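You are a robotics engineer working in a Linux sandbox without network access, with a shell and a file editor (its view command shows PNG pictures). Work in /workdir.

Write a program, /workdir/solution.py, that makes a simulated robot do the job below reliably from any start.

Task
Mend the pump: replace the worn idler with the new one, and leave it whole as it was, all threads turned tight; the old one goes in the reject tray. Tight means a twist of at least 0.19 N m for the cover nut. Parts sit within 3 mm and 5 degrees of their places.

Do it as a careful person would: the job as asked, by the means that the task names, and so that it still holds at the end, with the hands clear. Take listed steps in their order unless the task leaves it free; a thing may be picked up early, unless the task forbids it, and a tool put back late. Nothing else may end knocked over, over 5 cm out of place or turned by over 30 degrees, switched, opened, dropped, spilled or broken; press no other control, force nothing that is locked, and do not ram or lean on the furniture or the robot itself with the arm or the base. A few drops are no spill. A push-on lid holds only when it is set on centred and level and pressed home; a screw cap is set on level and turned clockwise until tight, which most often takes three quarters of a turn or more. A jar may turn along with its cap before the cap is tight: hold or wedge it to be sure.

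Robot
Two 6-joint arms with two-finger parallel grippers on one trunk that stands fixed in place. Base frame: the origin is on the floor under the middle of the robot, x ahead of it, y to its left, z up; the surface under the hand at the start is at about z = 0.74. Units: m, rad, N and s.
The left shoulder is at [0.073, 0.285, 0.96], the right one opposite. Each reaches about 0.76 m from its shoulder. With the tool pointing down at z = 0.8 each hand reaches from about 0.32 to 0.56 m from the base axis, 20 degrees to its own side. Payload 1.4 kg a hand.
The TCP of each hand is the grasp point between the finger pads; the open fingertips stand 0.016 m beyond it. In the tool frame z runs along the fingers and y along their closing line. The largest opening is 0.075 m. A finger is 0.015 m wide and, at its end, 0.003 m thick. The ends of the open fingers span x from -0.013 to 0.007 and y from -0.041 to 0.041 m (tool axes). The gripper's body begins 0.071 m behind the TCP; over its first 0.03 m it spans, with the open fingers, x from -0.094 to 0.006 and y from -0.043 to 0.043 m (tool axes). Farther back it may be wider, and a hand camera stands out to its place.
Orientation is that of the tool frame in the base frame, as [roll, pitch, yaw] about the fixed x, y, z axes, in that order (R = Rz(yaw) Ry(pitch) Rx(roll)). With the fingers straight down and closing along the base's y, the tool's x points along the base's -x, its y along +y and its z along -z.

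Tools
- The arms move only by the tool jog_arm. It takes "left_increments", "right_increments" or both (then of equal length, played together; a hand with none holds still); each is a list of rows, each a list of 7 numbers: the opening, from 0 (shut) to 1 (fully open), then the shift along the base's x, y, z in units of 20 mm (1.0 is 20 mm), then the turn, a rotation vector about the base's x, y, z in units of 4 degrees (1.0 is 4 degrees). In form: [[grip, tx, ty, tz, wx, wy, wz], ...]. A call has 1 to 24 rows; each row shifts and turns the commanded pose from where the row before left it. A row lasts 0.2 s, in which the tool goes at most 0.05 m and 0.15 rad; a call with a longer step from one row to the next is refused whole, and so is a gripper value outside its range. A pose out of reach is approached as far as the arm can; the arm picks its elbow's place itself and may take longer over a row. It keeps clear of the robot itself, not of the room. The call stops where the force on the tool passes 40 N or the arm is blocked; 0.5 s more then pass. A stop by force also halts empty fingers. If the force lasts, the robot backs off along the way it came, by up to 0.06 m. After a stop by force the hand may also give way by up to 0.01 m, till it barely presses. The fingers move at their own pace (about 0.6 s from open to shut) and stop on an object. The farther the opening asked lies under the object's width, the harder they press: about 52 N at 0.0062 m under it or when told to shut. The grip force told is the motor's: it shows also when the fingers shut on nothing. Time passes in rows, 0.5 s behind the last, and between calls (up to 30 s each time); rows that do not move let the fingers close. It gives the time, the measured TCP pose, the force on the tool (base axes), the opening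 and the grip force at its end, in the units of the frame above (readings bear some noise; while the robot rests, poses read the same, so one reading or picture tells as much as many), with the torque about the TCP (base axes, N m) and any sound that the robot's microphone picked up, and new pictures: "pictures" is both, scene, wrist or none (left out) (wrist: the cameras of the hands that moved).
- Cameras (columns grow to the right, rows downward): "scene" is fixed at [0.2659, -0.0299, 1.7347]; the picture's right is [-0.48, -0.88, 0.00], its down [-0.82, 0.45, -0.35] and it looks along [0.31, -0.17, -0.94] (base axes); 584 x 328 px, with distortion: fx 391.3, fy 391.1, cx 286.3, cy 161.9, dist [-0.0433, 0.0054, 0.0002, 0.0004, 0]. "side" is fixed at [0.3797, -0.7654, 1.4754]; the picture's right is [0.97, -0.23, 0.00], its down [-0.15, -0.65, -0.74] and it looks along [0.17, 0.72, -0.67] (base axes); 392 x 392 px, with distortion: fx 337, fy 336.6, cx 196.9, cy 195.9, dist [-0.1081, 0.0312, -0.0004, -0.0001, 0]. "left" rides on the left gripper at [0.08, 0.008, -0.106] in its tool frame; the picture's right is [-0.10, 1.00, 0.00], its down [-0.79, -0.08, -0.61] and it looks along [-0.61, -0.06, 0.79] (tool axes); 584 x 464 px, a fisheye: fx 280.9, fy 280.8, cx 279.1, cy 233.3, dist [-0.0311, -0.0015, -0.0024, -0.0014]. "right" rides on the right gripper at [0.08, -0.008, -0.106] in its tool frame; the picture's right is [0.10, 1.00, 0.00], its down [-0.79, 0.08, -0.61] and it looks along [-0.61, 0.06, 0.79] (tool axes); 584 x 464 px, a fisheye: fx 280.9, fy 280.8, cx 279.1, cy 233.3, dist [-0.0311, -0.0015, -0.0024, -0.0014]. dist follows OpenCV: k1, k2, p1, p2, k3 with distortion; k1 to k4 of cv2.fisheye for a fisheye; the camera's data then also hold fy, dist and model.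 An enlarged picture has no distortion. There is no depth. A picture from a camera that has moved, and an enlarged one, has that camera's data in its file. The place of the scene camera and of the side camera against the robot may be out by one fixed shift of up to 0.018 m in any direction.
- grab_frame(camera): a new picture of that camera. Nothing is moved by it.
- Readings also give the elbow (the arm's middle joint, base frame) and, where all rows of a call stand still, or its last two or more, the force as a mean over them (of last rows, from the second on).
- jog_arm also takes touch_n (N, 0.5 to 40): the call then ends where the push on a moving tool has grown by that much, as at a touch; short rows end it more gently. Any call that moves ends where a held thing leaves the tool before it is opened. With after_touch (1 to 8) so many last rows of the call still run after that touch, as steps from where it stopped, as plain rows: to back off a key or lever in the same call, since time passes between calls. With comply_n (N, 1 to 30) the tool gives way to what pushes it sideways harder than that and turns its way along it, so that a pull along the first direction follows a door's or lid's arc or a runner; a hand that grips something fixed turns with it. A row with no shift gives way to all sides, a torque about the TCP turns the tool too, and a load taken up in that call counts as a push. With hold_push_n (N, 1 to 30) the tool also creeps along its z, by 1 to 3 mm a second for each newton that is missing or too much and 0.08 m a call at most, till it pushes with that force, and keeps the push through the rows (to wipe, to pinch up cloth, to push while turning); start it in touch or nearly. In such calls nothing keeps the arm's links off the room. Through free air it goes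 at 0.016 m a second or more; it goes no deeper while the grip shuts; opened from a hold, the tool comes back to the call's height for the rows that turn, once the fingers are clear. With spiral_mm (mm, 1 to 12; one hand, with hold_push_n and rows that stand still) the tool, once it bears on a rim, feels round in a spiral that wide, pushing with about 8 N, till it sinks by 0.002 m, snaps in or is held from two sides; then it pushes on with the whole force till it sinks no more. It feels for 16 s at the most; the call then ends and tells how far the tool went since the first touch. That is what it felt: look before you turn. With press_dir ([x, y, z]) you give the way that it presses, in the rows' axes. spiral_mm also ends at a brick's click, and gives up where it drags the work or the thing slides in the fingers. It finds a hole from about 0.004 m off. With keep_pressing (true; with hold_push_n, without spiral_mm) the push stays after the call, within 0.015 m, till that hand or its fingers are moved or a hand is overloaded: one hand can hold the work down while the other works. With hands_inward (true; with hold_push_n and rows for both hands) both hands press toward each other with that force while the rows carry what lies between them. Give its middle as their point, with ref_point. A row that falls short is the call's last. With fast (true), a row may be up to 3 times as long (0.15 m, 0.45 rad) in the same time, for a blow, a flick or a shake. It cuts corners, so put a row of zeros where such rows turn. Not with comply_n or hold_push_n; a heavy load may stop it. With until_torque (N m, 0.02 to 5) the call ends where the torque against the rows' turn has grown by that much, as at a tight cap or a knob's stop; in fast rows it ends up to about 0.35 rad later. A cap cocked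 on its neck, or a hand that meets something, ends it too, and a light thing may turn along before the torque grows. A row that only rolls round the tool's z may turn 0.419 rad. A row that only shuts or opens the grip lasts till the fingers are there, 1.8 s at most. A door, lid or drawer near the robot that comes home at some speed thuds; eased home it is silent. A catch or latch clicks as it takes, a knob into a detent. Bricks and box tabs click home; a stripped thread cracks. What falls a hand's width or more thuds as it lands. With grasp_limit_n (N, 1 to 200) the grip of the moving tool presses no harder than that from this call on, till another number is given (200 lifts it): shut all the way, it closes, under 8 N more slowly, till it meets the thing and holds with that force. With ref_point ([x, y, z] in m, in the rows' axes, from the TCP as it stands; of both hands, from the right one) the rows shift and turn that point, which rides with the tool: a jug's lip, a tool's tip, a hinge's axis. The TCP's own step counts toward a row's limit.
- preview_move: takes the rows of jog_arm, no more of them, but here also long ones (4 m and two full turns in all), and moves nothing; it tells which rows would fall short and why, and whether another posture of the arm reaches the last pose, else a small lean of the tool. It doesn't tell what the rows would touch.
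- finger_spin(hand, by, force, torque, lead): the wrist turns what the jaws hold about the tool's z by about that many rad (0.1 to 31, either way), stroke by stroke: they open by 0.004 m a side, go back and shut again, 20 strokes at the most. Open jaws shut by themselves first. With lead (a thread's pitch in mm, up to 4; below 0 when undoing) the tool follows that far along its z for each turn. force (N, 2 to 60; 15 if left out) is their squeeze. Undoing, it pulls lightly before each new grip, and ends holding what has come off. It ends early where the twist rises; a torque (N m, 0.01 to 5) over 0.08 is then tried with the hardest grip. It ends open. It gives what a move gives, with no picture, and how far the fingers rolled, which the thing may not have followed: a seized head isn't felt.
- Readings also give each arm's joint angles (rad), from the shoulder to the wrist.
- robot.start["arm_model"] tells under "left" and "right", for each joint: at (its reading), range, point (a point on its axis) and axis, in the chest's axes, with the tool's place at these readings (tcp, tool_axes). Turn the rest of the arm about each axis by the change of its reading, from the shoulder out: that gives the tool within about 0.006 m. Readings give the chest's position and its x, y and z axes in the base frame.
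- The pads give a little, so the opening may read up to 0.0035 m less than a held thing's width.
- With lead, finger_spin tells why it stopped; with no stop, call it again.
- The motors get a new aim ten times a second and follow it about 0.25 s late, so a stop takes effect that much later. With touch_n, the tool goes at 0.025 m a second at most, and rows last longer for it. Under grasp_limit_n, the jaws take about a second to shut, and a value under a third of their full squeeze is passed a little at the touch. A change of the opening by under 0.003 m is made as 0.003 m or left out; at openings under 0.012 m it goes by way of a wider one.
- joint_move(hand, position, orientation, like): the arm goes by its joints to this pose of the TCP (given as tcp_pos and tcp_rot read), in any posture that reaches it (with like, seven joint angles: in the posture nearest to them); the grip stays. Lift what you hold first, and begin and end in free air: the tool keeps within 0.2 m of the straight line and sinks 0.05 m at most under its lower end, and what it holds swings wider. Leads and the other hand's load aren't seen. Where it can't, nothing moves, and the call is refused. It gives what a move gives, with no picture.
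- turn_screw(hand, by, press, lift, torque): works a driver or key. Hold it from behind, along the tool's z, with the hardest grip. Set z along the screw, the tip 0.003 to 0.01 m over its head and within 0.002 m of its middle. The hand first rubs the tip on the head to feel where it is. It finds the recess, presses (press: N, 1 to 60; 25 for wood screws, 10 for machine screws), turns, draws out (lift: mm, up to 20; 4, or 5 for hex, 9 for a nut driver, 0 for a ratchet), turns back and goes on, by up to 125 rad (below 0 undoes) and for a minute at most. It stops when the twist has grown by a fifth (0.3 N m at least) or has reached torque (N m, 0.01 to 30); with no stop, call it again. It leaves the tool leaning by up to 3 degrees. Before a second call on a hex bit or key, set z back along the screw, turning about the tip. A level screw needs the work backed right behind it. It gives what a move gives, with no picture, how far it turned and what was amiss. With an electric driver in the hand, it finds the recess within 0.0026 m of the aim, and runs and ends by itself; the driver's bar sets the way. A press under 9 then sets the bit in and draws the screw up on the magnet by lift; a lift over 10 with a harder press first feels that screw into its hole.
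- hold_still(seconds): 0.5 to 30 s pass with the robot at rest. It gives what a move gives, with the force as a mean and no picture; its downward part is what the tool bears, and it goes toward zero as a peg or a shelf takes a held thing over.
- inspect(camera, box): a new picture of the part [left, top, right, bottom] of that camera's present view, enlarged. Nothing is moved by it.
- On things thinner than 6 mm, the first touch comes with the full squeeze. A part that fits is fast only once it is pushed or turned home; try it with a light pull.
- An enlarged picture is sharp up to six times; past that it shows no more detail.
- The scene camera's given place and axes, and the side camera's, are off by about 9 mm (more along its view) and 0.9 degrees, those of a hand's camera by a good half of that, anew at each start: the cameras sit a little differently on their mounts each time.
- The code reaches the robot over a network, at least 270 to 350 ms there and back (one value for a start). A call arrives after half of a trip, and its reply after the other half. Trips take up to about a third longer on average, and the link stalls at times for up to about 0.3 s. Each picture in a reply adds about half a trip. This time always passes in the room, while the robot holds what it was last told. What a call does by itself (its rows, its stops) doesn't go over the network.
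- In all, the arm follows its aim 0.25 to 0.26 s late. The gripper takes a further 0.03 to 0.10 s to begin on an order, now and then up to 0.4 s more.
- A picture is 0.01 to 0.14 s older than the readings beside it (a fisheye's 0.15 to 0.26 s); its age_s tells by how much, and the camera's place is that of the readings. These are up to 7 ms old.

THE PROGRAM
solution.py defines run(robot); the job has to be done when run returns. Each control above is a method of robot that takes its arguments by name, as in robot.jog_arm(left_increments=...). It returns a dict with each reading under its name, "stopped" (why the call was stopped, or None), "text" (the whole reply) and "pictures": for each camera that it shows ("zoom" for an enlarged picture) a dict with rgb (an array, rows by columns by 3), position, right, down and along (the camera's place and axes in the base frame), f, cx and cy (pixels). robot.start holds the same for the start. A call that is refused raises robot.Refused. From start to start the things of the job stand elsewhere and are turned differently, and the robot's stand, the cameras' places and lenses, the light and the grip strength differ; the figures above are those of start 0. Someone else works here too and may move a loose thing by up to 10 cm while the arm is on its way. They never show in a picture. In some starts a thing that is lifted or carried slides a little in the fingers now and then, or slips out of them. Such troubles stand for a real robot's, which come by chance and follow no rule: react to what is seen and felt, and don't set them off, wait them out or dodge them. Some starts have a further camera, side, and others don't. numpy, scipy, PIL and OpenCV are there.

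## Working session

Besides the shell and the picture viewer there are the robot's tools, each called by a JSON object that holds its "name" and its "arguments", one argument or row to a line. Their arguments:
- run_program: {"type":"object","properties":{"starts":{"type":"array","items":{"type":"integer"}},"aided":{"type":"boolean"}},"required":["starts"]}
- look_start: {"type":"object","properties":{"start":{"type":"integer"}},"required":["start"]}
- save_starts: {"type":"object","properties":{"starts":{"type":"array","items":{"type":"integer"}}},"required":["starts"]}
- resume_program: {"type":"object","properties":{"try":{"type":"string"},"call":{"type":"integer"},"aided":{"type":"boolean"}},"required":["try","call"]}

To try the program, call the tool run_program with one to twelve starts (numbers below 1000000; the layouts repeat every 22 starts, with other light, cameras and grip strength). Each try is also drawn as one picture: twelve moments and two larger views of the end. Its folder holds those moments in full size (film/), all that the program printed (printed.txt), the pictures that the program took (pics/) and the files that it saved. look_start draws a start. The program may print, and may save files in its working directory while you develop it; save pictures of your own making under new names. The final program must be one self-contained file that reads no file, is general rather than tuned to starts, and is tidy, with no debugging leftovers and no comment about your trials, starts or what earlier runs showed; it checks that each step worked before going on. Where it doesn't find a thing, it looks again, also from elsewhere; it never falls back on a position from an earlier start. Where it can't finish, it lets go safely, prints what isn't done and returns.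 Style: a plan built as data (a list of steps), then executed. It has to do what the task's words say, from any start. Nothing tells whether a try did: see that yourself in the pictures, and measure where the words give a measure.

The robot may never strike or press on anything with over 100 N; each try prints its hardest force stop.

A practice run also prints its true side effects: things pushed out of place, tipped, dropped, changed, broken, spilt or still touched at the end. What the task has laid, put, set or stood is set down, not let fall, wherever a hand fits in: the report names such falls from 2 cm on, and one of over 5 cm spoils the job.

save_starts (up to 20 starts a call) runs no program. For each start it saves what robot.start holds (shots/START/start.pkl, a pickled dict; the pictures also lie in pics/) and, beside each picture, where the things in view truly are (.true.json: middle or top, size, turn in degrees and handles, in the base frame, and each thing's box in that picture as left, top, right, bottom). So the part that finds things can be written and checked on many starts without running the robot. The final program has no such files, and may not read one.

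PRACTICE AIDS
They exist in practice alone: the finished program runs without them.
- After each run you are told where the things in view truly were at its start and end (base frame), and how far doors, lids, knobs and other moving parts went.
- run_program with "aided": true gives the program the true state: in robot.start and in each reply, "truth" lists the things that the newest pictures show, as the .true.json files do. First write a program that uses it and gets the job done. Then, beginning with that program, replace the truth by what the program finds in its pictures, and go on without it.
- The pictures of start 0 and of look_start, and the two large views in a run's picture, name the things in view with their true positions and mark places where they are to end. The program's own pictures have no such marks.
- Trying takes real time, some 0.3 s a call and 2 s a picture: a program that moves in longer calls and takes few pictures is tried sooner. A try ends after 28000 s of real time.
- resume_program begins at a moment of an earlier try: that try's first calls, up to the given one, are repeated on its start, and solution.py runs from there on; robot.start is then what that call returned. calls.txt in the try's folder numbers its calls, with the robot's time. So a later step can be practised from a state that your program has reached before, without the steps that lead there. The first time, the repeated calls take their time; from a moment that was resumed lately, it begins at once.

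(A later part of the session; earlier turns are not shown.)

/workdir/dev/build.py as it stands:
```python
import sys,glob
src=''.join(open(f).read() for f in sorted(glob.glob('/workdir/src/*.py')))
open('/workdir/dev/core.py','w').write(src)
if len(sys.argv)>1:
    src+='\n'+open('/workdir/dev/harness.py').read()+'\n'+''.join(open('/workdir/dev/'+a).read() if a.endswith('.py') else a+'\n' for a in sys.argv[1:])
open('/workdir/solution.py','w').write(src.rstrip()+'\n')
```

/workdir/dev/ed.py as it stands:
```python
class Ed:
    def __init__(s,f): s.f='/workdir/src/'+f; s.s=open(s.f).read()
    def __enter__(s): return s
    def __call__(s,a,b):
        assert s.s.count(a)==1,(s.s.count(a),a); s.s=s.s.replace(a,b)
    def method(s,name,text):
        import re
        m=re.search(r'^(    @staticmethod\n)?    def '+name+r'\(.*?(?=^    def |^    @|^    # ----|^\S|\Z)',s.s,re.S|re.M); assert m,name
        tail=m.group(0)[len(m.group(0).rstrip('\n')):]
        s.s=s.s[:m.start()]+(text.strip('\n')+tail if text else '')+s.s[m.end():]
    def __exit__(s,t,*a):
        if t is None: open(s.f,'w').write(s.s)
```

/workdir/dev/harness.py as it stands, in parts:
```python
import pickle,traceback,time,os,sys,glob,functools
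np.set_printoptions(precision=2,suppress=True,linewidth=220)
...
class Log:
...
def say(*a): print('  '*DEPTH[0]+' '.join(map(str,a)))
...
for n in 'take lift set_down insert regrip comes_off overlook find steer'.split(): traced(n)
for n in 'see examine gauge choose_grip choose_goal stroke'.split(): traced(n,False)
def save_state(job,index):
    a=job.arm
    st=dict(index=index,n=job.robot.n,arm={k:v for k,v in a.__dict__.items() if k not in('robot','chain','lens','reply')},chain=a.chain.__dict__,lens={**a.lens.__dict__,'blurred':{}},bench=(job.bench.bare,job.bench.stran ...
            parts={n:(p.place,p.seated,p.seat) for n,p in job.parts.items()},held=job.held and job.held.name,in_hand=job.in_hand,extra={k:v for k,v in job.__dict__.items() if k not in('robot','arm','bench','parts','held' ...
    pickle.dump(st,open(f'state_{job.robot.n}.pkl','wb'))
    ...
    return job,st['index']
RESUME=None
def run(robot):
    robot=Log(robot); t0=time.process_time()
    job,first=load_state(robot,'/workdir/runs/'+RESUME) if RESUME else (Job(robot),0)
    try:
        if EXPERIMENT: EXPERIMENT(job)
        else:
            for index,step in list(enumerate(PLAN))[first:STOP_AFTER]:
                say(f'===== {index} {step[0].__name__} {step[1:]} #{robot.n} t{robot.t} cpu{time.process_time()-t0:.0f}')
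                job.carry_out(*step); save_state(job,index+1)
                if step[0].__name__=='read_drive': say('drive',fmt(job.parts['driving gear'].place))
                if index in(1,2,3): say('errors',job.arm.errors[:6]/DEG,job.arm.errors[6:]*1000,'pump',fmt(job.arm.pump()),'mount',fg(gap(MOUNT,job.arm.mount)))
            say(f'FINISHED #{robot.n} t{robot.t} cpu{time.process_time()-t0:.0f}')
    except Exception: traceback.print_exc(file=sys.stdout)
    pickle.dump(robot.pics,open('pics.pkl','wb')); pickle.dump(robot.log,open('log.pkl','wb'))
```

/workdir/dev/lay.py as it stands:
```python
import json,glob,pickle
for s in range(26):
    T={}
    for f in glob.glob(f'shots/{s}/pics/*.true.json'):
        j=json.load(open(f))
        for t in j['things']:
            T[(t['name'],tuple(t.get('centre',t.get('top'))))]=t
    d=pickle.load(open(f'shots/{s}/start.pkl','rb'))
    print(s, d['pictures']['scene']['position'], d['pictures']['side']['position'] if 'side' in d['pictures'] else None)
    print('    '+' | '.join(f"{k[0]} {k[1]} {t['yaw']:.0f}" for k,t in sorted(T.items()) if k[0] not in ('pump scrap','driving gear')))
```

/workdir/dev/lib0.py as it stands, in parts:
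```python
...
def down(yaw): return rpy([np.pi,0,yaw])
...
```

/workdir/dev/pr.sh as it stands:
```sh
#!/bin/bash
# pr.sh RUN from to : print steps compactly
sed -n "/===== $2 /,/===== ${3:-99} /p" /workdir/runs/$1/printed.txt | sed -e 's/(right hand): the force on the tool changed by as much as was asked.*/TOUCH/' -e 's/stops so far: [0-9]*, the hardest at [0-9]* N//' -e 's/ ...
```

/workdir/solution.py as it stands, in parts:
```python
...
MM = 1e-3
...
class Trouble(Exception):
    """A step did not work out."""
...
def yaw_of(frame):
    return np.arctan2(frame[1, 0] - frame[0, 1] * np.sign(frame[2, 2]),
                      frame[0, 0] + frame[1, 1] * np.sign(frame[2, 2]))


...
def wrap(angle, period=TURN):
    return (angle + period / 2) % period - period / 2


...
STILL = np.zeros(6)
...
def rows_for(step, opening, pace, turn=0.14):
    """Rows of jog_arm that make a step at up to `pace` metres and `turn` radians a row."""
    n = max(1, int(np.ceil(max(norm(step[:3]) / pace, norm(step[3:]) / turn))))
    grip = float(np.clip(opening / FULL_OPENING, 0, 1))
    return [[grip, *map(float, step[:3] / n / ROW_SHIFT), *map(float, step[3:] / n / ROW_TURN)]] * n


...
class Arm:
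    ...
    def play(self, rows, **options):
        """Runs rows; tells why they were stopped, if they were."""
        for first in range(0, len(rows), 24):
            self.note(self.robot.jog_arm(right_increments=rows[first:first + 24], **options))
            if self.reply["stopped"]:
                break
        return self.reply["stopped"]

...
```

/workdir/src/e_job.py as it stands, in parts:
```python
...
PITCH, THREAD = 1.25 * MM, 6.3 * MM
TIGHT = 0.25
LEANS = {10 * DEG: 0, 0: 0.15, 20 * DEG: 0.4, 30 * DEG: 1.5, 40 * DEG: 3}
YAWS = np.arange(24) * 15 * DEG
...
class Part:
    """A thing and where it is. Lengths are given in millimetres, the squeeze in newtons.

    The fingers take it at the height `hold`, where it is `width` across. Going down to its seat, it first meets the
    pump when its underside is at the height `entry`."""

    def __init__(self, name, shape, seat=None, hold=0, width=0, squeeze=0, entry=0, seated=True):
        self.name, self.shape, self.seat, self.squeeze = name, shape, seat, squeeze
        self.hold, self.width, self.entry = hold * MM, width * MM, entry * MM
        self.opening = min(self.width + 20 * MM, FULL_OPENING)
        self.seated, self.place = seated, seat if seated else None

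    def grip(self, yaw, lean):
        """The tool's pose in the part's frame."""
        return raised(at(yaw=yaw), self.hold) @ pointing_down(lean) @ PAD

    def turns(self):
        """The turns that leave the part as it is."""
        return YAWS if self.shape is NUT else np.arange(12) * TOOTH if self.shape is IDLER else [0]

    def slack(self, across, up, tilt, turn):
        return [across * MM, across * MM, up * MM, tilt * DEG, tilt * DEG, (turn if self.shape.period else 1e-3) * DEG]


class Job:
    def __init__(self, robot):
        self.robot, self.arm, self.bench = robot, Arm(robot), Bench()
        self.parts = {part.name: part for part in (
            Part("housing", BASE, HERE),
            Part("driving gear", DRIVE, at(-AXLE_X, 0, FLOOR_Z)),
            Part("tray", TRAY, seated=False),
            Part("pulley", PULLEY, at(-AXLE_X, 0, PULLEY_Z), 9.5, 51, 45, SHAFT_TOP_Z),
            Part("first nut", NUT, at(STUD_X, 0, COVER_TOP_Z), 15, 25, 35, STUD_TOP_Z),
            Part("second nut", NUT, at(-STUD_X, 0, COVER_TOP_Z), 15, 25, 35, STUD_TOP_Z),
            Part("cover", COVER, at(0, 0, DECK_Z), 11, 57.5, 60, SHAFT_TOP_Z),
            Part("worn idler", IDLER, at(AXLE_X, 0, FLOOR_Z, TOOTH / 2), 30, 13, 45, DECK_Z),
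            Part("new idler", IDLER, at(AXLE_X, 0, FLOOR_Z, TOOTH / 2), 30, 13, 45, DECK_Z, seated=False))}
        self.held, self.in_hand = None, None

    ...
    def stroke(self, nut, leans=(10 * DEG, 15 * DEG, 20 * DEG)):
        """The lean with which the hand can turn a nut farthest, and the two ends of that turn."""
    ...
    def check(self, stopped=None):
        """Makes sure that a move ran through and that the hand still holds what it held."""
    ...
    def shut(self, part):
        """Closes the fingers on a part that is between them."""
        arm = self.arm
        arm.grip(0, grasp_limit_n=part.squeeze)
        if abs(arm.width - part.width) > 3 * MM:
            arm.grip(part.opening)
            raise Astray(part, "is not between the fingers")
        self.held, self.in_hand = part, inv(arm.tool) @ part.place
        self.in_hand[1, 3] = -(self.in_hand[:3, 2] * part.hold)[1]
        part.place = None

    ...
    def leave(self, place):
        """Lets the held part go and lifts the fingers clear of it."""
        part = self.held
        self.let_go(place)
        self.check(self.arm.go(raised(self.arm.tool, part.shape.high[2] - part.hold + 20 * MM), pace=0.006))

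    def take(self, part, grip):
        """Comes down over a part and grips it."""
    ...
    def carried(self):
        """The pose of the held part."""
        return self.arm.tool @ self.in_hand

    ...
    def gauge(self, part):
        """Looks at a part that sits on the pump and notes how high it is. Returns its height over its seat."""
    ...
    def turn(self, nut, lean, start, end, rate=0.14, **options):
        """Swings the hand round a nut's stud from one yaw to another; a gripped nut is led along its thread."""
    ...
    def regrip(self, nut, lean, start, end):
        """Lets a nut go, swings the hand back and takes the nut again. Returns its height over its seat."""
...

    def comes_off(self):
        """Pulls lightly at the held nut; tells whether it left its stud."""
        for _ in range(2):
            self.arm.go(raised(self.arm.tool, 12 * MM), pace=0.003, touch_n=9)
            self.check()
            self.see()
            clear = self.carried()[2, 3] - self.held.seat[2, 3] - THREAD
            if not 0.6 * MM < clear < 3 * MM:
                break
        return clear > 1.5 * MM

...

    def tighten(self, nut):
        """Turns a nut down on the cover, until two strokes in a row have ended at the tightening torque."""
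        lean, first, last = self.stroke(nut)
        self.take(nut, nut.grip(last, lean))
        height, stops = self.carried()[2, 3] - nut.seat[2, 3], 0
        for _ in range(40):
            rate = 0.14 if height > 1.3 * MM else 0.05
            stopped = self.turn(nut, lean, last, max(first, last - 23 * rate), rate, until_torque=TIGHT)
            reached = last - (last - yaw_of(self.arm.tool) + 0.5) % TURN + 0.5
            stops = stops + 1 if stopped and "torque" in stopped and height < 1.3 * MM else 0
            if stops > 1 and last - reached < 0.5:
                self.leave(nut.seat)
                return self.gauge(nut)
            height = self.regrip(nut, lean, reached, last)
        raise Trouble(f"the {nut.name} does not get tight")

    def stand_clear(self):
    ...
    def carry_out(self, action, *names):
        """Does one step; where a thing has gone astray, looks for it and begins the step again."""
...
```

{"name": "resume_program", "arguments": {
  "try": "runs/014_start2",
  "call": 658,
  "aided": true
}}

```text
start 2: the program ran to its end; ended at 1548 s after 181 calls; force stops 0; side effects: pump nut1 is still touched; picture: runs/016_start2/film.png
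truly, at the start (base frame, m): driving gear middle [0.47, -0.082, 0.801], turned -90.0 degrees; idler middle [0.385, -0.055, 0.76], turned -116.0 degrees; pump cover middle [0.47, -0.1, 0.792], turned -90.0 degrees; pump pulley middle [0.47, -0.082, 0.83], turned -90.0 degrees; cover nut middle [0.47, -0.042, 0.806], turned -90.0 degrees; cover nut middle [0.47, -0.158, 0.806], turned -90.0 degrees; worn idler middle [0.471, -0.119, 0.784], turned 75.0 degrees; pump scrap top [0.495, 0.17, 0.744], turned -87.0 degrees; reject tray middle [0.495, 0.17, 0.754], turned -87.0 degrees; safety goggles middle [0.625, -0.36, 0.777], turned -102.0 degrees
truly, at the end (base frame, m): driving gear middle [0.47, -0.082, 0.801], turned -90.0 degrees; idler middle [0.47, -0.118, 0.784], turned 134.0 degrees; pump cover middle [0.47, -0.1, 0.792], turned -90.0 degrees; pump pulley middle [0.342, -0.195, 0.748], turned -105.0 degrees; cover nut middle [0.47, -0.042, 0.806], turned -107.0 degrees; cover nut middle [0.47, -0.158, 0.807], turned 114.0 degrees; worn idler middle [0.503, 0.176, 0.764], turned 33.0 degrees; pump scrap top [0.495, 0.17, 0.744], turned -87.0 degrees; safety goggles middle [0.625, -0.36, 0.777], turned -102.0 degrees; reject tray middle [0.495, 0.17, 0.754], turned -87.0 degrees; rubber mallet middle [0.655, 0.23, 0.769], turned -86.0 degrees; leaflet middle [0.848, -0.145, 0.873], turned -94.0 degrees
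.06 g54.5 [82.0] False
cmd 14.4 roll -52.7 Mz -0.06 g53.7 [85.0] False
cmd 17.2 roll -55.7 Mz -0.05 g53.9 [88.0] False
cmd 20.1 roll -58.5 Mz -0.05 g54.2 [91.0] False
cmd 23.0 roll -61.3 Mz -0.03 g54.0 [94.0] False
cmd 20.7 roll -60.7 Mz 0.04 g54.1 [93.0] False
cmd 18.4 roll -58.3 Mz 0.04 g54.6 [91.0] False
cmd 16.1 roll -55.9 Mz 0.07 g54.4 [89.0] False
cmd 13.8 roll -53.8 Mz 0.07 g53.8 [86.0] False
cmd 11.5 roll -51.5 Mz 0.04 g54.0 [84.0] False
cmd 9.2 roll -49.3 Mz 0.09 g53.7 [82.0] False
cmd 6.9 roll -47.0 Mz 0.04 g53.9 [80.0] False
cmd 4.6 roll -44.9 Mz 0.08 g54.5 [77.0] False
cmd 2.3 roll -43.1 Mz 0.11 g54.0 [76.0] False
cmd 0.1 roll -41.2 Mz 0.19 g54.1 [74.0] False
cmd -2.2 roll -39.2 Mz 0.24 g53.9 [72.0] False
cmd -4.5 roll -37.2 Mz 0.35 g53.7 [70.0] False
cmd -6.8 roll -35.4 Mz 0.35 g54.2 [68.0] False
cmd -9.1 roll -33.7 Mz 0.34 g53.9 [67.0] False
cmd -11.4 roll -31.6 Mz 0.41 g53.9 [65.0] False
cmd -13.7 roll -29.6 Mz 0.5 g53.8 [64.0] False
cmd -16.0 roll -27.5 Mz 0.5 g53.9 [62.0] False
cmd -18.3 roll -25.5 Mz 0.51 g54.0 [61.0] False
cmd -20.6 roll -23.1 Mz 0.43 g54.0 [60.0] False
cmd -22.9 roll -20.4 Mz 0.39 g54.3 [60.0] False
cmd -25.2 roll -18.1 Mz 0.38 g54.1 [59.0] False
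cmd -27.4 roll -15.7 Mz 0.4 g54.1 [59.0] False
cmd -29.7 roll -13.3 Mz 0.35 g54.3 [59.0] False
cmd -32.0 roll -11.0 Mz 0.36 g53.9 [58.0] False
cmd -34.3 roll -9.1 Mz 0.37 g53.9 [58.0] False
cmd -36.6 roll -6.9 Mz 0.39 g54.5 [57.0] False
cmd -33.7 roll -6.9 Mz 0.04 g54.1 [57.0] False
cmd -30.9 roll -7.5 Mz -0.27 g53.9 [58.0] False
cmd -28.0 roll -9.6 Mz -0.45 g54.4 [59.0] False
cmd -25.2 roll -12.0 Mz -0.46 g53.8 [60.0] False
cmd -22.3 roll -14.9 Mz -0.41 g54.1 [63.0] False
cmd -19.4 roll -18.1 Mz -0.36 g54.0 [66.0] False
cmd -16.6 roll -21.2 Mz -0.24 g53.8 [69.0] False
cmd -13.7 roll -24.4 Mz -0.2 g54.1 [72.0] False
cmd -10.8 roll -27.4 Mz -0.15 g53.8 [75.0] False
cmd -8.0 roll -31.0 Mz -0.09 g53.6 [79.0] False
cmd -5.1 roll -33.8 Mz -0.05 g54.1 [82.0] False
cmd -2.2 roll -36.5 Mz -0.02 g54.4 [85.0] False
cmd 0.6 roll -39.3 Mz -0.07 g53.6 [88.0] False
cmd 3.5 roll -41.9 Mz -0.03 g54.0 [90.0] False
cmd 6.4 roll -45.0 Mz -0.03 g53.7 [94.0] False
cmd 9.2 roll -47.4 Mz -0.03 g53.5 [96.0] False
cmd 12.1 roll -50.5 Mz -0.02 g54.0 [99.0] False
cmd 15.0 roll -53.4 Mz -0.03 g54.5 [102.0] False
cmd 17.8 roll -56.0 Mz -0.03 g54.2 [105.0] False
cmd 20.7 roll -58.8 Mz -0.05 g54.0 [108.0] False
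cmd 23.5 roll -61.9 Mz -0.07 g54.1 [111.0] False
cmd 26.4 roll -64.8 Mz -0.06 g53.7 [114.0] False
```

```bash
cd /workdir; cat > dev/p1.py <<'E'
from ed import Ed
with Ed('e_job.py') as e:
    e('TIGHT = 0.25\n','SNUG, TIGHT, AIMED_TWIST = 0.2, 0.3, 0.38\nSQUEEZE = 60\n')
    e('given in millimetres, the squeeze in newtons.','given in millimetres.')
    e('width=0, squeeze=0, entry=0','width=0, entry=0')
    e('self.name, self.shape, self.seat, self.squeeze = name, shape, seat, squeeze','self.name, self.shape, self.seat = name, shape, seat')
    e('9.5, 51, 45, ','9.5, 51, '); e.s=e.s.replace('15, 25, 35, ','15, 25, ').replace('30, 13, 45, ','30, 13, '); e('11, 57.5, 60, ','11, 57.5, ')
    e('grasp_limit_n=part.squeeze','grasp_limit_n=SQUEEZE')
    e.method('tighten','''
    def tighten(self, nut):
        """Turns a nut down till it is snug on the cover, and then on by small steps till it is tight."""
        lean, first, last = self.stroke(nut)
        self.take(nut, nut.grip(last, lean))
        height = self.carried()[2, 3] - nut.seat[2, 3]
        for _ in range(45):
            close = height < 1.3 * MM
            end, rate = (max(first + 0.3, last - 1.1), 0.05) if close else (first, 0.14)
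            self.turn(nut, lean, last, end, rate, until_torque=SNUG)
            if close and (self.arm.reply["stopped"] or self.twist() > SNUG) and self.draw_tight(nut, lean) > TIGHT:
                self.leave(nut.seat)
                return self.gauge(nut)
            height = self.regrip(nut, lean, last + wrap(yaw_of(self.arm.tool) - last + 2) - 2, last)
        raise Trouble(f"the {nut.name} does not get tight")
''')
    e('''    def comes_off(self):''','''    def twist(self):
        """The torque with which a held nut resists being turned down."""
        self.arm.play(rows_for(STILL, 0, 1) * 3)
        return self.arm.reply["right_moment"][2]

    def draw_tight(self, nut, lean):
        """Turns a snug nut on by small steps. Returns the greatest twist that it took."""
        greatest = 0
        for yaw in yaw_of(self.arm.tool) - 0.04 * np.arange(8):
            self.check(self.turn(nut, lean, yaw, yaw - 0.04))
            greatest = max(greatest, self.twist())
            if greatest > AIMED_TWIST:
                break
        return greatest

    def comes_off(self):''')
s=open('/workdir/dev/harness.py').read()
s=s.replace("for n in 'see examine gauge choose_grip choose_goal stroke'","for n in 'see examine gauge choose_grip choose_goal stroke twist'")
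s=s.replace("RESUME=None\n","""RESUME=None; INDEX=[0]
_find=Job.find
def find(job,part,*a):
    save_state(job,INDEX[0]); say('ASTRAY',part.name,'state',job.robot.n)
    try: return _find(job,part,*a)
    finally: say('TRUTH',[(t['name'],t['centre'],t.get('tilt')) for r in job.robot.log[-6:] for t in r[3].get('truth',[]) if part.name.split()[-1] in t['name']][-2:])
Job.find=find
""")
s=s.replace("                job.carry_out(*step);","                INDEX[0]=index; job.carry_out(*step);")
s=s.replace("    except Exception: traceback.print_exc(file=sys.stdout)\n","    except Exception: traceback.print_exc(file=sys.stdout)\n    out=sys.stdout=REAL; open('log.txt','w').write(BUF.getvalue()); print('\\n'.join(l.strip()[:170] for l in BUF.getvalue().split('\\n') if any(w in l for w in KEY_WORDS)))\n")
s=s.replace("    robot=Log(robot); t0=","    REAL=sys.stdout; sys.stdout=BUF=io.StringIO()\n    robot=Log(robot); t0=")
s=s.replace("import pickle,","KEY_WORDS=('Looking','Trying','ASTRAY','TRUTH','FINISHED','Error','Trouble:','Astray:','Refused','draw_tight','crack','Not done','NOTE')\nimport io,pickle,")
s=s.replace("stroke twist'","stroke twist draw_tight'")
open('/workdir/dev/harness.py','w').write(s)
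s=open('/workdir/dev/pr.sh').read().replace('printed.txt','log.txt'); open('/workdir/dev/pr.sh','w').write(s)
E
cd dev; python3 p1.py; cd ..
python3 dev/build.py STOP_AFTER=99; python3 -c "import ast;ast.parse(open('solution.py').read())"; python3 dev/lay.py 2>/dev/null | head -30
```

```text
0 [ 0.2659 -0.0299  1.7347] [ 0.3797 -0.7654  1.4754]
    cover nut (0.47, -0.258, 0.806) -90 | cover nut (0.47, -0.142, 0.806) -90 | idler (0.614, -0.168, 0.76) -140 | pump cover (0.47, -0.2, 0.792) -90 | pump pulley (0.47, -0.182, 0.83) -90 | reject tray (0.495, 0.07, 0.754) -87 | safety goggles (0.625, -0.46, 0.777) -102 | worn idler (0.471, -0.219, 0.784) 75
1 [ 0.3664 -0.2788  1.6648] [0.3276 0.4403 1.5241]
    cover nut (0.47, -0.158, 0.806) -90 | cover nut (0.47, -0.042, 0.806) -90 | idler (0.379, -0.291, 0.76) -85 | pump cover (0.47, -0.1, 0.792) -90 | pump pulley (0.47, -0.082, 0.83) -90 | reject tray (0.495, 0.17, 0.754) -87 | safety goggles (0.625, -0.36, 0.777) -102 | worn idler (0.471, -0.119, 0.784) 75
2 [ 0.2929 -0.2363  1.7641] [ 1.0622 -0.5938  1.3623]
    cover nut (0.47, -0.158, 0.806) -90 | cover nut (0.47, -0.042, 0.806) -90 | idler (0.385, -0.055, 0.76) -116 | pump cover (0.47, -0.1, 0.792) -90 | pump pulley (0.47, -0.082, 0.83) -90 | reject tray (0.495, 0.17, 0.754) -87 | safety goggles (0.625, -0.36, 0.777) -102 | worn idler (0.471, -0.119, 0.784) 75
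3 [ 0.3427 -0.1493  1.7486] [ 0.1697 -0.81    1.3638]
    cover nut (0.52, -0.308, 0.806) -90 | cover nut (0.52, -0.192, 0.806) -90 | idler (0.439, -0.271, 0.76) 76 | pump cover (0.52, -0.25, 0.792) -90 | pump pulley (0.52, -0.232, 0.83) -90 | reject tray (0.545, 0.02, 0.754) -87 | worn idler (0.521, -0.269, 0.784) 75
4 [ 0.4901 -0.2087  2.0754] [0.3979 0.463  1.5203]
    cover nut (0.47, -0.158, 0.806) -90 | cover nut (0.47, -0.042, 0.806) -90 | idler (0.368, -0.348, 0.76) -43 | pump cover (0.47, -0.1, 0.792) -90 | pump pulley (0.47, -0.082, 0.83) -90 | reject tray (0.495, 0.17, 0.754) -87 | safety goggles (0.625, -0.36, 0.777) -102 | worn idler (0.471, -0.119, 0.784) 75
5 [ 0.3872 -0.2945  1.6699] [-0.0207 -0.8751  1.5456]
    cover nut (0.52, -0.258, 0.806) -90 | cover nut (0.52, -0.142, 0.806) -90 | idler (0.45, -0.338, 0.76) -104 | pump cover (0.52, -0.2, 0.792) -90 | pump pulley (0.52, -0.182, 0.83) -90 | reject tray (0.545, 0.07, 0.754) -87 | worn idler (0.521, -0.219, 0.784) 75
6 [ 0.3118 -0.0288  1.7312] [ 0.0228 -1.0867  1.54  ]
    cover nut (0.47, -0.308, 0.806) -90 | cover nut (0.47, -0.192, 0.806) -90 | idler (0.579, -0.344, 0.76) 12 | pump cover (0.47, -0.25, 0.792) -90 | pump pulley (0.47, -0.232, 0.83) -90 | reject tray (0.495, 0.02, 0.754) -87 | rubber mallet (0.655, 0.08, 0.769) -86 | safety goggles (0.625, -0.51, 0.777) -102 | worn idler (0.471, -0.269, 0.784) 75
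7 [ 0.4437 -0.0593  1.741 ] [ 0.1787 -0.8397  1.6705]
    cover nut (0.47, -0.158, 0.806) -90 | cover nut (0.47, -0.042, 0.806) -90 | idler (0.571, -0.153, 0.76) 26 | pump cover (0.47, -0.1, 0.792) -90 | pump pulley (0.47, -0.082, 0.83) -90 | reject tray (0.495, 0.17, 0.754) -87 | safety goggles (0.625, -0.36, 0.777) -102 | worn idler (0.471, -0.119, 0.784) 75
8 [0.3566 0.0505 1.6942] [-0.0357 -0.7029  1.3323]
    cover nut (0.47, -0.258, 0.806) -90 | cover nut (0.47, -0.142, 0.806) -90 | idler (0.369, -0.392, 0.76) 47 | pump cover (0.47, -0.2, 0.792) -90 | pump pulley (0.47, -0.182, 0.83) -90 | reject tray (0.421, -0.062, 0.754) -153 | safety goggles (0.625, -0.46, 0.777) -102 | worn idler (0.471, -0.219, 0.784) 75
9 [ 0.3682 -0.0876  1.7503] [ 0.3619 -0.7018  1.4623]
    cover nut (0.52, -0.208, 0.806) -90 | cover nut (0.52, -0.092, 0.806) -90 | idler (0.448, -0.247, 0.76) 20 | pump cover (0.52, -0.15, 0.792) -90 | pump pulley (0.52, -0.132, 0.83) -90 | reject tray (0.545, 0.12, 0.754) -87 | safety goggles (0.675, -0.41, 0.777) -102 | worn idler (0.521, -0.169, 0.784) 75
10 [ 0.3727 -0.0507  1.7323] [ 0.3162 -0.6511  1.563 ]
    cover nut (0.47, -0.258, 0.806) -90 | cover nut (0.47, -0.142, 0.806) -90 | idler (0.598, -0.296, 0.76) -17 | pump cover (0.47, -0.2, 0.792) -90 | pump pulley (0.47, -0.182, 0.83) -90 | reject tray (0.418, -0.061, 0.754) -149 | safety goggles (0.625, -0.46, 0.777) -102 | worn idler (0.471, -0.218, 0.784) 75
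11 [ 0.5357 -0.3967  1.6779] [0.1697 0.7838 1.502 ]
    cover nut (0.47, -0.258, 0.806) -90 | cover nut (0.47, -0.142, 0.806) -90 | idler (0.47, -0.4, 0.76) 87 | pump cover (0.47, -0.2, 0.792) -90 | pump pulley (0.47, -0.182, 0.83) -90 | reject tray (0.495, 0.07, 0.754) -87 | safety goggles (0.625, -0.46, 0.777) -102 | worn idler (0.471, -0.219, 0.784) 75
12 [ 0.3954 -0.0093  1.7096] [ 0.4491 -0.6483  1.5389]
    cover nut (0.52, -0.258, 0.806) -90 | cover nut (0.52, -0.142, 0.806) -90 | idler (0.511, -0.377, 0.76) 40 | pump cover (0.52, -0.2, 0.792) -90 | pump pulley (0.52, -0.182, 0.83) -90 | reject tray (0.545, 0.07, 0.754) -87 | safety goggles (0.675, -0.46, 0.777) -102 | worn idler (0.521, -0.219, 0.784) 75
13 [ 0.1129 -0.0975  1.9938] [0.2249 0.8328 1.5895]
    cover nut (0.52, -0.208, 0.806) -90 | cover nut (0.52, -0.092, 0.806) -90 | idler (0.368, -0.258, 0.76) -89 | pump cover (0.52, -0.15, 0.792) -90 | pump pulley (0.52, -0.132, 0.83) -90 | reject tray (0.545, 0.12, 0.754) -87 | safety goggles (0.675, -0.41, 0.777) -102 | worn idler (0.521, -0.169, 0.784) 75
14 [0.1135 0.0253 2.0253] [ 0.2926 -0.6247  1.4965]
    cover nut (0.52, -0.208, 0.806) -90 | cover nut (0.52, -0.092, 0.806) -90 | idler (0.443, -0.12, 0.76) -45 | pump cover (0.52, -0.15, 0.792) -90 | pump pulley (0.52, -0.132, 0.83) -90 | reject tray (0.545, 0.12, 0.754) -87 | safety goggles (0.675, -0.41, 0.777) -102 | worn idler (0.521, -0.169, 0.784) 75
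```

{"name": "run_program", "arguments": {
  "starts": [1,3,4,5,7,10,11,12,13,14,15,16],
  "aided": true
}}

```text
start 1: the program ran to its end; ended at 729 s after 383 calls; force stops 0; side effects: none; picture: runs/017_start1/film.png
truly, at the start (base frame, m): idler middle [0.379, -0.291, 0.76], turned -85.0 degrees; pump cover middle [0.47, -0.1, 0.792], turned -90.0 degrees; pump pulley middle [0.47, -0.082, 0.83], turned -90.0 degrees; cover nut middle [0.47, -0.042, 0.806], turned -90.0 degrees; cover nut middle [0.47, -0.158, 0.806], turned -90.0 degrees; worn idler middle [0.471, -0.119, 0.784], turned 75.0 degrees; pump scrap top [0.495, 0.17, 0.744], turned -87.0 degrees; reject tray middle [0.495, 0.17, 0.754], turned -87.0 degrees; safety goggles middle [0.625, -0.36, 0.777], turned -102.0 degrees
truly, at the end (base frame, m): driving gear middle [0.47, -0.082, 0.802], turned -90.0 degrees; idler middle [0.379, -0.291, 0.76], turned -85.0 degrees; pump cover middle [0.47, -0.1, 0.792], turned -90.0 degrees; pump pulley middle [0.325, -0.107, 0.748], turned -89.0 degrees; cover nut middle [0.428, -0.031, 0.762], turned -140.0 degrees; cover nut middle [0.475, -0.253, 0.75], turned -21.0 degrees; worn idler middle [0.471, -0.119, 0.784], turned 75.0 degrees; pump scrap top [0.495, 0.17, 0.744], turned -87.0 degrees; safety goggles middle [0.625, -0.36, 0.777], turned -102.0 degrees; reject tray middle [0.495, 0.17, 0.754], turned -87.0 degrees
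Looking again: the second nut left the fingers.
ASTRAY second nut state 295
TRUTH [('cover nut', [0.428, -0.031, 0.762], 180), ('cover nut', [0.475, -0.253, 0.75], 0)]
Looking again: the second nut has been moved.
ASTRAY second nut state 333
TRUTH [('cover nut', [0.428, -0.031, 0.762], 180), ('cover nut', [0.475, -0.253, 0.75], 0)]
Looking again: the second nut has been moved.
ASTRAY second nut state 339
TRUTH [('cover nut', [0.428, -0.031, 0.762], 180), ('cover nut', [0.475, -0.253, 0.75], 0)]
<run_path>.Astray: the second nut has been moved
<run_path>.Trouble: the second nut is nowhere to be seen

start 3: the program ran to its end; ended at 1138 s after 611 calls; force stops 0; side effects: none; picture: runs/017_start3/film.png
truly, at the start (base frame, m): idler middle [0.439, -0.271, 0.76], turned 76.0 degrees; pump cover middle [0.52, -0.25, 0.792], turned -90.0 degrees; pump pulley middle [0.52, -0.232, 0.83], turned -90.0 degrees; cover nut middle [0.52, -0.192, 0.806], turned -90.0 degrees; cover nut middle [0.52, -0.308, 0.806], turned -90.0 degrees; worn idler middle [0.521, -0.269, 0.784], turned 75.0 degrees; pump scrap top [0.545, 0.02, 0.744], turned -87.0 degrees; reject tray middle [0.545, 0.02, 0.754], turned -87.0 degrees
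truly, at the end (base frame, m): driving gear middle [0.52, -0.232, 0.801], turned -90.0 degrees; idler middle [0.52, -0.269, 0.784], turned -15.0 degrees; pump cover middle [0.52, -0.251, 0.792], turned -90.0 degrees; pump pulley middle [0.375, -0.181, 0.748], turned -90.0 degrees; cover nut middle [0.535, -0.207, 0.807], turned -145.0 degrees; cover nut middle [0.52, -0.308, 0.812], turned -78.0 degrees; worn idler middle [0.549, 0.018, 0.764], turned -179.0 degrees; pump scrap top [0.545, 0.02, 0.744], turned -87.0 degrees; reject tray middle [0.545, 0.02, 0.754], turned -87.0 degrees; rubber mallet middle [0.705, 0.08, 0.769], turned -86.0 degrees
Looking again: the second nut does not sit on the pump.
ASTRAY second nut state 589
TRUTH [('cover nut', [0.535, -0.207, 0.807], 68), ('cover nut', [0.52, -0.308, 0.812], 0)]
<run_path>.Trouble: there is no way to grip the second nut

start 4: the program ran to its end; ended at 1672 s after 819 calls; force stops 0; side effects: none; picture: runs/017_start4/film.png
truly, at the start (base frame, m): idler middle [0.368, -0.348, 0.76], turned -43.0 degrees; pump cover middle [0.47, -0.1, 0.792], turned -90.0 degrees; pump pulley middle [0.47, -0.082, 0.83], turned -90.0 degrees; cover nut middle [0.47, -0.042, 0.806], turned -90.0 degrees; cover nut middle [0.47, -0.158, 0.806], turned -90.0 degrees; worn idler middle [0.471, -0.119, 0.784], turned 75.0 degrees; pump scrap top [0.495, 0.17, 0.744], turned -87.0 degrees; reject tray middle [0.495, 0.17, 0.754], turned -87.0 degrees; safety goggles middle [0.625, -0.36, 0.777], turned -102.0 degrees
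truly, at the end (base frame, m): driving gear middle [0.47, -0.082, 0.801], turned -90.0 degrees; idler middle [0.47, -0.118, 0.784], turned -106.0 degrees; pump cover middle [0.47, -0.1, 0.792], turned 90.0 degrees; pump pulley middle [0.47, -0.082, 0.83], turned -90.0 degrees; cover nut middle [0.47, -0.042, 0.806], turned -119.0 degrees; cover nut middle [0.47, -0.158, 0.806], turned 72.0 degrees; worn idler middle [0.498, 0.167, 0.764], turned 34.0 degrees; pump scrap top [0.495, 0.17, 0.744], turned -87.0 degrees; safety goggles middle [0.625, -0.36, 0.777], turned -102.0 degrees; reject tray middle [0.495, 0.17, 0.754], turned -87.0 degrees
Looking again: the cover left the fingers.
ASTRAY cover state 316
TRUTH [('cover nut', [0.35, -0.211, 0.75], 0), ('cover nut', [0.462, -0.253, 0.75], 0)]
= draw_tight(first nut, 0.1745) -> 0.4000
= draw_tight(second nut, 0.1745) -> 0.4100
FINISHED #819 t1672.0 cpu162

start 5: the program ran to its end; ended at 1628 s after 829 calls; force stops 0; side effects: none; picture: runs/017_start5/film.png
truly, at the start (base frame, m): idler middle [0.45, -0.338, 0.76], turned -104.0 degrees; pump cover middle [0.52, -0.2, 0.792], turned -90.0 degrees; pump pulley middle [0.52, -0.182, 0.83], turned -90.0 degrees; cover nut middle [0.52, -0.142, 0.806], turned -90.0 degrees; cover nut middle [0.52, -0.258, 0.806], turned -90.0 degrees; worn idler middle [0.521, -0.219, 0.784], turned 75.0 degrees; pump scrap top [0.545, 0.07, 0.744], turned -87.0 degrees; reject tray middle [0.545, 0.07, 0.754], turned -87.0 degrees
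truly, at the end (base frame, m): driving gear middle [0.52, -0.182, 0.801], turned -90.0 degrees; idler middle [0.52, -0.219, 0.784], turned -166.0 degrees; pump cover middle [0.52, -0.2, 0.792], turned -90.0 degrees; pump pulley middle [0.52, -0.182, 0.83], turned -91.0 degrees; cover nut middle [0.52, -0.142, 0.806], turned -105.0 degrees; cover nut middle [0.52, -0.258, 0.806], turned 60.0 degrees; worn idler middle [0.546, 0.067, 0.764], turned 14.0 degrees; pump scrap top [0.545, 0.07, 0.744], turned -87.0 degrees; reject tray middle [0.545, 0.07, 0.754], turned -87.0 degrees; safety goggles middle [0.675, -0.46, 0.777], turned -102.0 degrees; rubber mallet middle [0.705, 0.13, 0.769], turned -86.0 degrees
= draw_tight(first nut, 0.1745) -> 0.4200
= draw_tight(second nut, 0.1745) -> 0.4200
FINISHED #829 t1628.3 cpu164

start 7: the program ran to its end; ended at 899 s after 457 calls; force stops 0; side effects: pump nut0 is still touched; picture: runs/017_start7/film.png
truly, at the start (base frame, m): idler middle [0.571, -0.153, 0.76], turned 26.0 degrees; pump cover middle [0.47, -0.1, 0.792], turned -90.0 degrees; pump pulley middle [0.47, -0.082, 0.83], turned -90.0 degrees; cover nut middle [0.47, -0.042, 0.806], turned -90.0 degrees; cover nut middle [0.47, -0.158, 0.806], turned -90.0 degrees; worn idler middle [0.471, -0.119, 0.784], turned 75.0 degrees; pump scrap top [0.495, 0.17, 0.744], turned -87.0 degrees; reject tray middle [0.495, 0.17, 0.754], turned -87.0 degrees; safety goggles middle [0.625, -0.36, 0.777], turned -102.0 degrees
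truly, at the end (base frame, m): driving gear middle [0.47, -0.082, 0.801], turned -90.0 degrees; idler middle [0.47, -0.119, 0.784], turned 105.0 degrees; pump cover middle [0.47, -0.1, 0.792], turned -90.0 degrees; pump pulley middle [0.327, -0.109, 0.748], turned -90.0 degrees; cover nut middle [0.474, -0.045, 0.821], turned -12.0 degrees; cover nut middle [0.47, -0.158, 0.812], turned -94.0 degrees; worn idler middle [0.501, 0.171, 0.764], turned 33.0 degrees; pump scrap top [0.495, 0.17, 0.744], turned -87.0 degrees; reject tray middle [0.495, 0.17, 0.754], turned -87.0 degrees; rubber mallet middle [0.655, 0.23, 0.769], turned -86.0 degrees; safety goggles middle [0.625, -0.36, 0.777], turned -102.0 degrees; leaflet middle [0.847, -0.086, 0.873], turned -90.0 degrees
<run_path>.Trouble: the hand does not come to rest at the second nut

start 10: the program ran to its end; ended at 1457 s after 738 calls; force stops 0; side effects: none; picture: runs/017_start10/film.png
truly, at the start (base frame, m): idler middle [0.598, -0.296, 0.76], turned -17.0 degrees; pump cover middle [0.47, -0.2, 0.792], turned -90.0 degrees; pump pulley middle [0.47, -0.182, 0.83], turned -90.0 degrees; cover nut middle [0.47, -0.142, 0.806], turned -90.0 degrees; cover nut middle [0.47, -0.258, 0.806], turned -90.0 degrees; worn idler middle [0.471, -0.218, 0.784], turned 75.0 degrees; pump scrap top [0.418, -0.061, 0.744], turned -149.0 degrees; reject tray middle [0.418, -0.061, 0.754], turned -149.0 degrees; safety goggles middle [0.625, -0.46, 0.777], turned -102.0 degrees
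truly, at the end (base frame, m): driving gear middle [0.47, -0.182, 0.801], turned -90.0 degrees; idler middle [0.47, -0.218, 0.784], turned 75.0 degrees; pump cover middle [0.47, -0.2, 0.792], turned -90.0 degrees; pump pulley middle [0.47, -0.182, 0.83], turned -92.0 degrees; cover nut middle [0.47, -0.142, 0.806], turned -128.0 degrees; cover nut middle [0.47, -0.258, 0.806], turned 41.0 degrees; worn idler middle [0.42, -0.059, 0.764], turned 178.0 degrees; pump scrap top [0.418, -0.061, 0.744], turned -149.0 degrees; reject tray middle [0.418, -0.061, 0.754], turned -149.0 degrees; safety goggles middle [0.625, -0.46, 0.777], turned -102.0 degrees; rubber mallet middle [0.655, 0.13, 0.769], turned -86.0 degrees
Looking again: the second nut has been moved.
ASTRAY second nut state 430
TRUTH [('cover nut', [0.424, -0.374, 0.75], 0), ('cover nut', [0.47, -0.258, 0.812], 0)]
= draw_tight(first nut, 0.1745) -> 0.3900
= draw_tight(second nut, 0.1745) -> 0.4000
FINISHED #738 t1457.3 cpu137

start 11: the program ran to its end; ended at 1087 s after 573 calls; force stops 0; side effects: none; picture: runs/017_start11/film.png
truly, at the start (base frame, m): idler middle [0.47, -0.4, 0.76], turned 87.0 degrees; pump cover middle [0.47, -0.2, 0.792], turned -90.0 degrees; pump pulley middle [0.47, -0.182, 0.83], turned -90.0 degrees; cover nut middle [0.47, -0.142, 0.806], turned -90.0 degrees; cover nut middle [0.47, -0.258, 0.806], turned -90.0 degrees; worn idler middle [0.471, -0.219, 0.784], turned 75.0 degrees; pump scrap top [0.495, 0.07, 0.744], turned -87.0 degrees; reject tray middle [0.495, 0.07, 0.754], turned -87.0 degrees; safety goggles middle [0.625, -0.46, 0.777], turned -102.0 degrees
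truly, at the end (base frame, m): driving gear middle [0.47, -0.182, 0.801], turned -90.0 degrees; idler middle [0.47, -0.218, 0.784], turned 14.0 degrees; pump cover middle [0.47, -0.2, 0.792], turned -90.0 degrees; pump pulley middle [0.325, -0.192, 0.748], turned -90.0 degrees; cover nut middle [0.464, -0.009, 0.752], turned 61.0 degrees; cover nut middle [0.47, -0.258, 0.812], turned -72.0 degrees; worn idler middle [0.491, 0.05, 0.764], turned 30.0 degrees; pump scrap top [0.495, 0.07, 0.744], turned -87.0 degrees; reject tray middle [0.495, 0.07, 0.754], turned -87.0 degrees; rubber mallet middle [0.655, 0.13, 0.769], turned -86.0 degrees
Looking again: the first nut has been moved.
ASTRAY first nut state 417
TRUTH [('cover nut', [0.352, -0.085, 0.75], 0), ('cover nut', [0.362, -0.235, 0.75], 0)]
Looking again: the second nut does not sit on the pump.
ASTRAY second nut state 505
TRUTH [('cover nut', [0.464, -0.009, 0.752], 68), ('cover nut', [0.47, -0.258, 0.812], 0)]
Looking again: the second nut has been moved.
ASTRAY second nut state 526
TRUTH [('cover nut', [0.464, -0.009, 0.752], 68), ('cover nut', [0.47, -0.258, 0.812], 0)]
Looking again: the second nut has been moved.
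ASTRAY second nut state 547
TRUTH [('cover nut', [0.464, -0.009, 0.752], 68), ('cover nut', [0.47, -0.258, 0.812], 0)]
Looking again: the second nut has been moved.
ASTRAY second nut state 568
TRUTH [('cover nut', [0.464, -0.009, 0.752], 68), ('cover nut', [0.47, -0.258, 0.812], 0)]
<run_path>.Trouble: things keep going astray

start 12: the program ran to its end; ended at 440 s after 224 calls; force stops 0; side effects: none; picture: runs/017_start12/film.png
truly, at the start (base frame, m): idler middle [0.511, -0.377, 0.76], turned 40.0 degrees; pump cover middle [0.52, -0.2, 0.792], turned -90.0 degrees; pump pulley middle [0.52, -0.182, 0.83], turned -90.0 degrees; cover nut middle [0.52, -0.142, 0.806], turned -90.0 degrees; cover nut middle [0.52, -0.258, 0.806], turned -90.0 degrees; worn idler middle [0.521, -0.219, 0.784], turned 75.0 degrees; pump scrap top [0.545, 0.07, 0.744], turned -87.0 degrees; reject tray middle [0.545, 0.07, 0.754], turned -87.0 degrees; safety goggles middle [0.675, -0.46, 0.777], turned -102.0 degrees
truly, at the end (base frame, m): driving gear middle [0.52, -0.182, 0.801], turned -90.0 degrees; idler middle [0.511, -0.377, 0.76], turned 40.0 degrees; pump cover middle [0.52, -0.2, 0.792], turned -90.0 degrees; pump pulley middle [0.376, -0.207, 0.748], turned -90.0 degrees; cover nut middle [0.52, -0.142, 0.806], turned -90.0 degrees; cover nut middle [0.388, -0.297, 0.752], turned 19.0 degrees; worn idler middle [0.521, -0.219, 0.784], turned 75.0 degrees; pump scrap top [0.545, 0.07, 0.744], turned -87.0 degrees; reject tray middle [0.545, 0.07, 0.754], turned -87.0 degrees; rubber mallet middle [0.705, 0.13, 0.769], turned -86.0 degrees
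Looking again: the first nut left the fingers.
ASTRAY first nut state 126
TRUTH [('cover nut', [0.52, -0.142, 0.806], 0), ('cover nut', [0.388, -0.297, 0.752], 68)]
Looking again: the first nut has been moved.
ASTRAY first nut state 151
TRUTH [('cover nut', [0.52, -0.142, 0.806], 0), ('cover nut', [0.388, -0.297, 0.752], 68)]
Looking again: the first nut has been moved.
ASTRAY first nut state 176
TRUTH [('cover nut', [0.52, -0.142, 0.806], 0), ('cover nut', [0.388, -0.297, 0.752], 68)]
Looking again: the first nut has been moved.
ASTRAY first nut state 201
TRUTH [('cover nut', [0.52, -0.142, 0.806], 0), ('cover nut', [0.388, -0.297, 0.752], 68)]
<run_path>.Trouble: things keep going astray

start 13: the program ran to its end; ended at 995 s after 521 calls; force stops 0; side effects: pump nut1 is still touched; picture: runs/017_start13/film.png
truly, at the start (base frame, m): idler middle [0.368, -0.258, 0.76], turned -89.0 degrees; pump cover middle [0.52, -0.15, 0.792], turned -90.0 degrees; pump pulley middle [0.52, -0.132, 0.83], turned -90.0 degrees; cover nut middle [0.52, -0.092, 0.806], turned -90.0 degrees; cover nut middle [0.52, -0.208, 0.806], turned -90.0 degrees; worn idler middle [0.521, -0.169, 0.784], turned 75.0 degrees; pump scrap top [0.545, 0.12, 0.744], turned -87.0 degrees; reject tray middle [0.545, 0.12, 0.754], turned -87.0 degrees; safety goggles middle [0.675, -0.41, 0.777], turned -102.0 degrees
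truly, at the end (base frame, m): driving gear middle [0.52, -0.132, 0.801], turned -90.0 degrees; idler middle [0.52, -0.168, 0.784], turned -165.0 degrees; pump cover middle [0.52, -0.15, 0.792], turned -90.0 degrees; pump pulley middle [0.494, -0.317, 0.748], turned 60.0 degrees; cover nut middle [0.33, -0.08, 0.75], turned -102.0 degrees; cover nut middle [0.52, -0.207, 0.817], turned 82.0 degrees; worn idler middle [0.555, 0.104, 0.764], turned 34.0 degrees; pump scrap top [0.545, 0.12, 0.744], turned -87.0 degrees; safety goggles middle [0.675, -0.41, 0.777], turned -102.0 degrees; reject tray middle [0.545, 0.12, 0.754], turned -87.0 degrees; rubber mallet middle [0.705, 0.18, 0.769], turned -86.0 degrees; leaflet middle [0.912, -0.102, 0.873], turned -91.0 degrees
Looking again: the pulley left the fingers.
ASTRAY pulley state 42
TRUTH [('pump pulley', [0.389, -0.157, 0.748], 0), ('pump pulley', [0.389, -0.157, 0.748], 0)]
Looking again: the worn idler has been moved.
ASTRAY worn idler state 411
TRUTH [('idler', [0.368, -0.258, 0.76], 0), ('worn idler', [0.555, 0.104, 0.764], 0)]
<run_path>.Trouble: the hand does not come to rest at the first nut

start 14: the program ran to its end; ended at 1564 s after 805 calls; force stops 0; side effects: none; picture: runs/017_start14/film.png
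truly, at the start (base frame, m): idler middle [0.443, -0.12, 0.76], turned -45.0 degrees; pump cover middle [0.52, -0.15, 0.792], turned -90.0 degrees; pump pulley middle [0.52, -0.132, 0.83], turned -90.0 degrees; cover nut middle [0.52, -0.092, 0.806], turned -90.0 degrees; cover nut middle [0.52, -0.208, 0.806], turned -90.0 degrees; worn idler middle [0.521, -0.169, 0.784], turned 75.0 degrees; pump scrap top [0.545, 0.12, 0.744], turned -87.0 degrees; reject tray middle [0.545, 0.12, 0.754], turned -87.0 degrees; safety goggles middle [0.675, -0.41, 0.777], turned -102.0 degrees
truly, at the end (base frame, m): driving gear middle [0.52, -0.132, 0.801], turned -90.0 degrees; idler middle [0.52, -0.169, 0.784], turned -166.0 degrees; pump cover middle [0.52, -0.151, 0.792], turned -90.0 degrees; pump pulley middle [0.52, -0.132, 0.83], turned -92.0 degrees; cover nut middle [0.52, -0.092, 0.806], turned -111.0 degrees; cover nut middle [0.52, -0.208, 0.806], turned 57.0 degrees; worn idler middle [0.535, 0.092, 0.764], turned -172.0 degrees; pump scrap top [0.545, 0.12, 0.744], turned -87.0 degrees; safety goggles middle [0.675, -0.41, 0.777], turned -102.0 degrees; reject tray middle [0.545, 0.12, 0.754], turned -87.0 degrees
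Looking again: the worn idler has been moved.
ASTRAY worn idler state 367
TRUTH [('idler', [0.443, -0.12, 0.76], 0), ('worn idler', [0.535, 0.092, 0.764], 0)]
= draw_tight(first nut, 0.1745) -> 0.3900
= draw_tight(second nut, 0.1745) -> 0.4100
FINISHED #805 t1564.0 cpu161

start 15: the program ran to its end; ended at 1581 s after 791 calls; force stops 0; side effects: none; picture: runs/017_start15/film.png
truly, at the start (base frame, m): idler middle [0.442, -0.043, 0.76], turned -131.0 degrees; pump cover middle [0.47, -0.2, 0.792], turned -90.0 degrees; pump pulley middle [0.47, -0.182, 0.83], turned -90.0 degrees; cover nut middle [0.47, -0.142, 0.806], turned -90.0 degrees; cover nut middle [0.47, -0.258, 0.806], turned -90.0 degrees; worn idler middle [0.471, -0.219, 0.784], turned 75.0 degrees; pump scrap top [0.495, 0.07, 0.744], turned -87.0 degrees; reject tray middle [0.495, 0.07, 0.754], turned -87.0 degrees; safety goggles middle [0.625, -0.46, 0.777], turned -102.0 degrees
truly, at the end (base frame, m): driving gear middle [0.47, -0.182, 0.801], turned -90.0 degrees; idler middle [0.47, -0.218, 0.784], turned 104.0 degrees; pump cover middle [0.47, -0.2, 0.792], turned -90.0 degrees; pump pulley middle [0.47, -0.182, 0.83], turned -92.0 degrees; cover nut middle [0.47, -0.142, 0.806], turned -148.0 degrees; cover nut middle [0.47, -0.258, 0.806], turned 62.0 degrees; worn idler middle [0.486, 0.045, 0.764], turned 30.0 degrees; pump scrap top [0.495, 0.07, 0.744], turned -87.0 degrees; safety goggles middle [0.625, -0.46, 0.777], turned -102.0 degrees; reject tray middle [0.495, 0.07, 0.754], turned -87.0 degrees; rubber mallet middle [0.655, 0.13, 0.769], turned -86.0 degrees
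= draw_tight(first nut, 0.1745) -> 0.4000
= draw_tight(second nut, 0.1745) -> 0.3900
FINISHED #791 t1580.4 cpu147

start 16: the program ran to its end; ended at 1541 s after 799 calls; force stops 0; side effects: none; picture: runs/017_start16/film.png
truly, at the start (base frame, m): idler middle [0.436, -0.321, 0.76], turned 103.0 degrees; pump cover middle [0.47, -0.2, 0.792], turned -90.0 degrees; pump pulley middle [0.47, -0.182, 0.83], turned -90.0 degrees; cover nut middle [0.47, -0.142, 0.806], turned -90.0 degrees; cover nut middle [0.47, -0.258, 0.806], turned -90.0 degrees; worn idler middle [0.471, -0.219, 0.784], turned 75.0 degrees; pump scrap top [0.495, 0.07, 0.744], turned -87.0 degrees; reject tray middle [0.495, 0.07, 0.754], turned -87.0 degrees; safety goggles middle [0.625, -0.46, 0.777], turned -102.0 degrees
truly, at the end (base frame, m): driving gear middle [0.47, -0.182, 0.801], turned -90.0 degrees; idler middle [0.47, -0.218, 0.784], turned 13.0 degrees; pump cover middle [0.47, -0.201, 0.792], turned -90.0 degrees; pump pulley middle [0.47, -0.182, 0.83], turned -92.0 degrees; cover nut middle [0.47, -0.142, 0.806], turned -89.0 degrees; cover nut middle [0.47, -0.258, 0.806], turned 45.0 degrees; worn idler middle [0.493, 0.069, 0.764], turned -166.0 degrees; pump scrap top [0.495, 0.07, 0.744], turned -87.0 degrees; safety goggles middle [0.625, -0.46, 0.777], turned -102.0 degrees; reject tray middle [0.495, 0.07, 0.754], turned -87.0 degrees; rubber mallet middle [0.655, 0.13, 0.769], turned -86.0 degrees
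Looking again: the new idler has been moved.
ASTRAY new idler state 340
TRUTH [('idler', [0.35, -0.327, 0.76], 0), ('worn idler', [0.493, 0.069, 0.764], 0)]
= draw_tight(first nut, 0.1745) -> 0.3400
= draw_tight(second nut, 0.1745) -> 0.4100
FINISHED #799 t1541.1 cpu154
```

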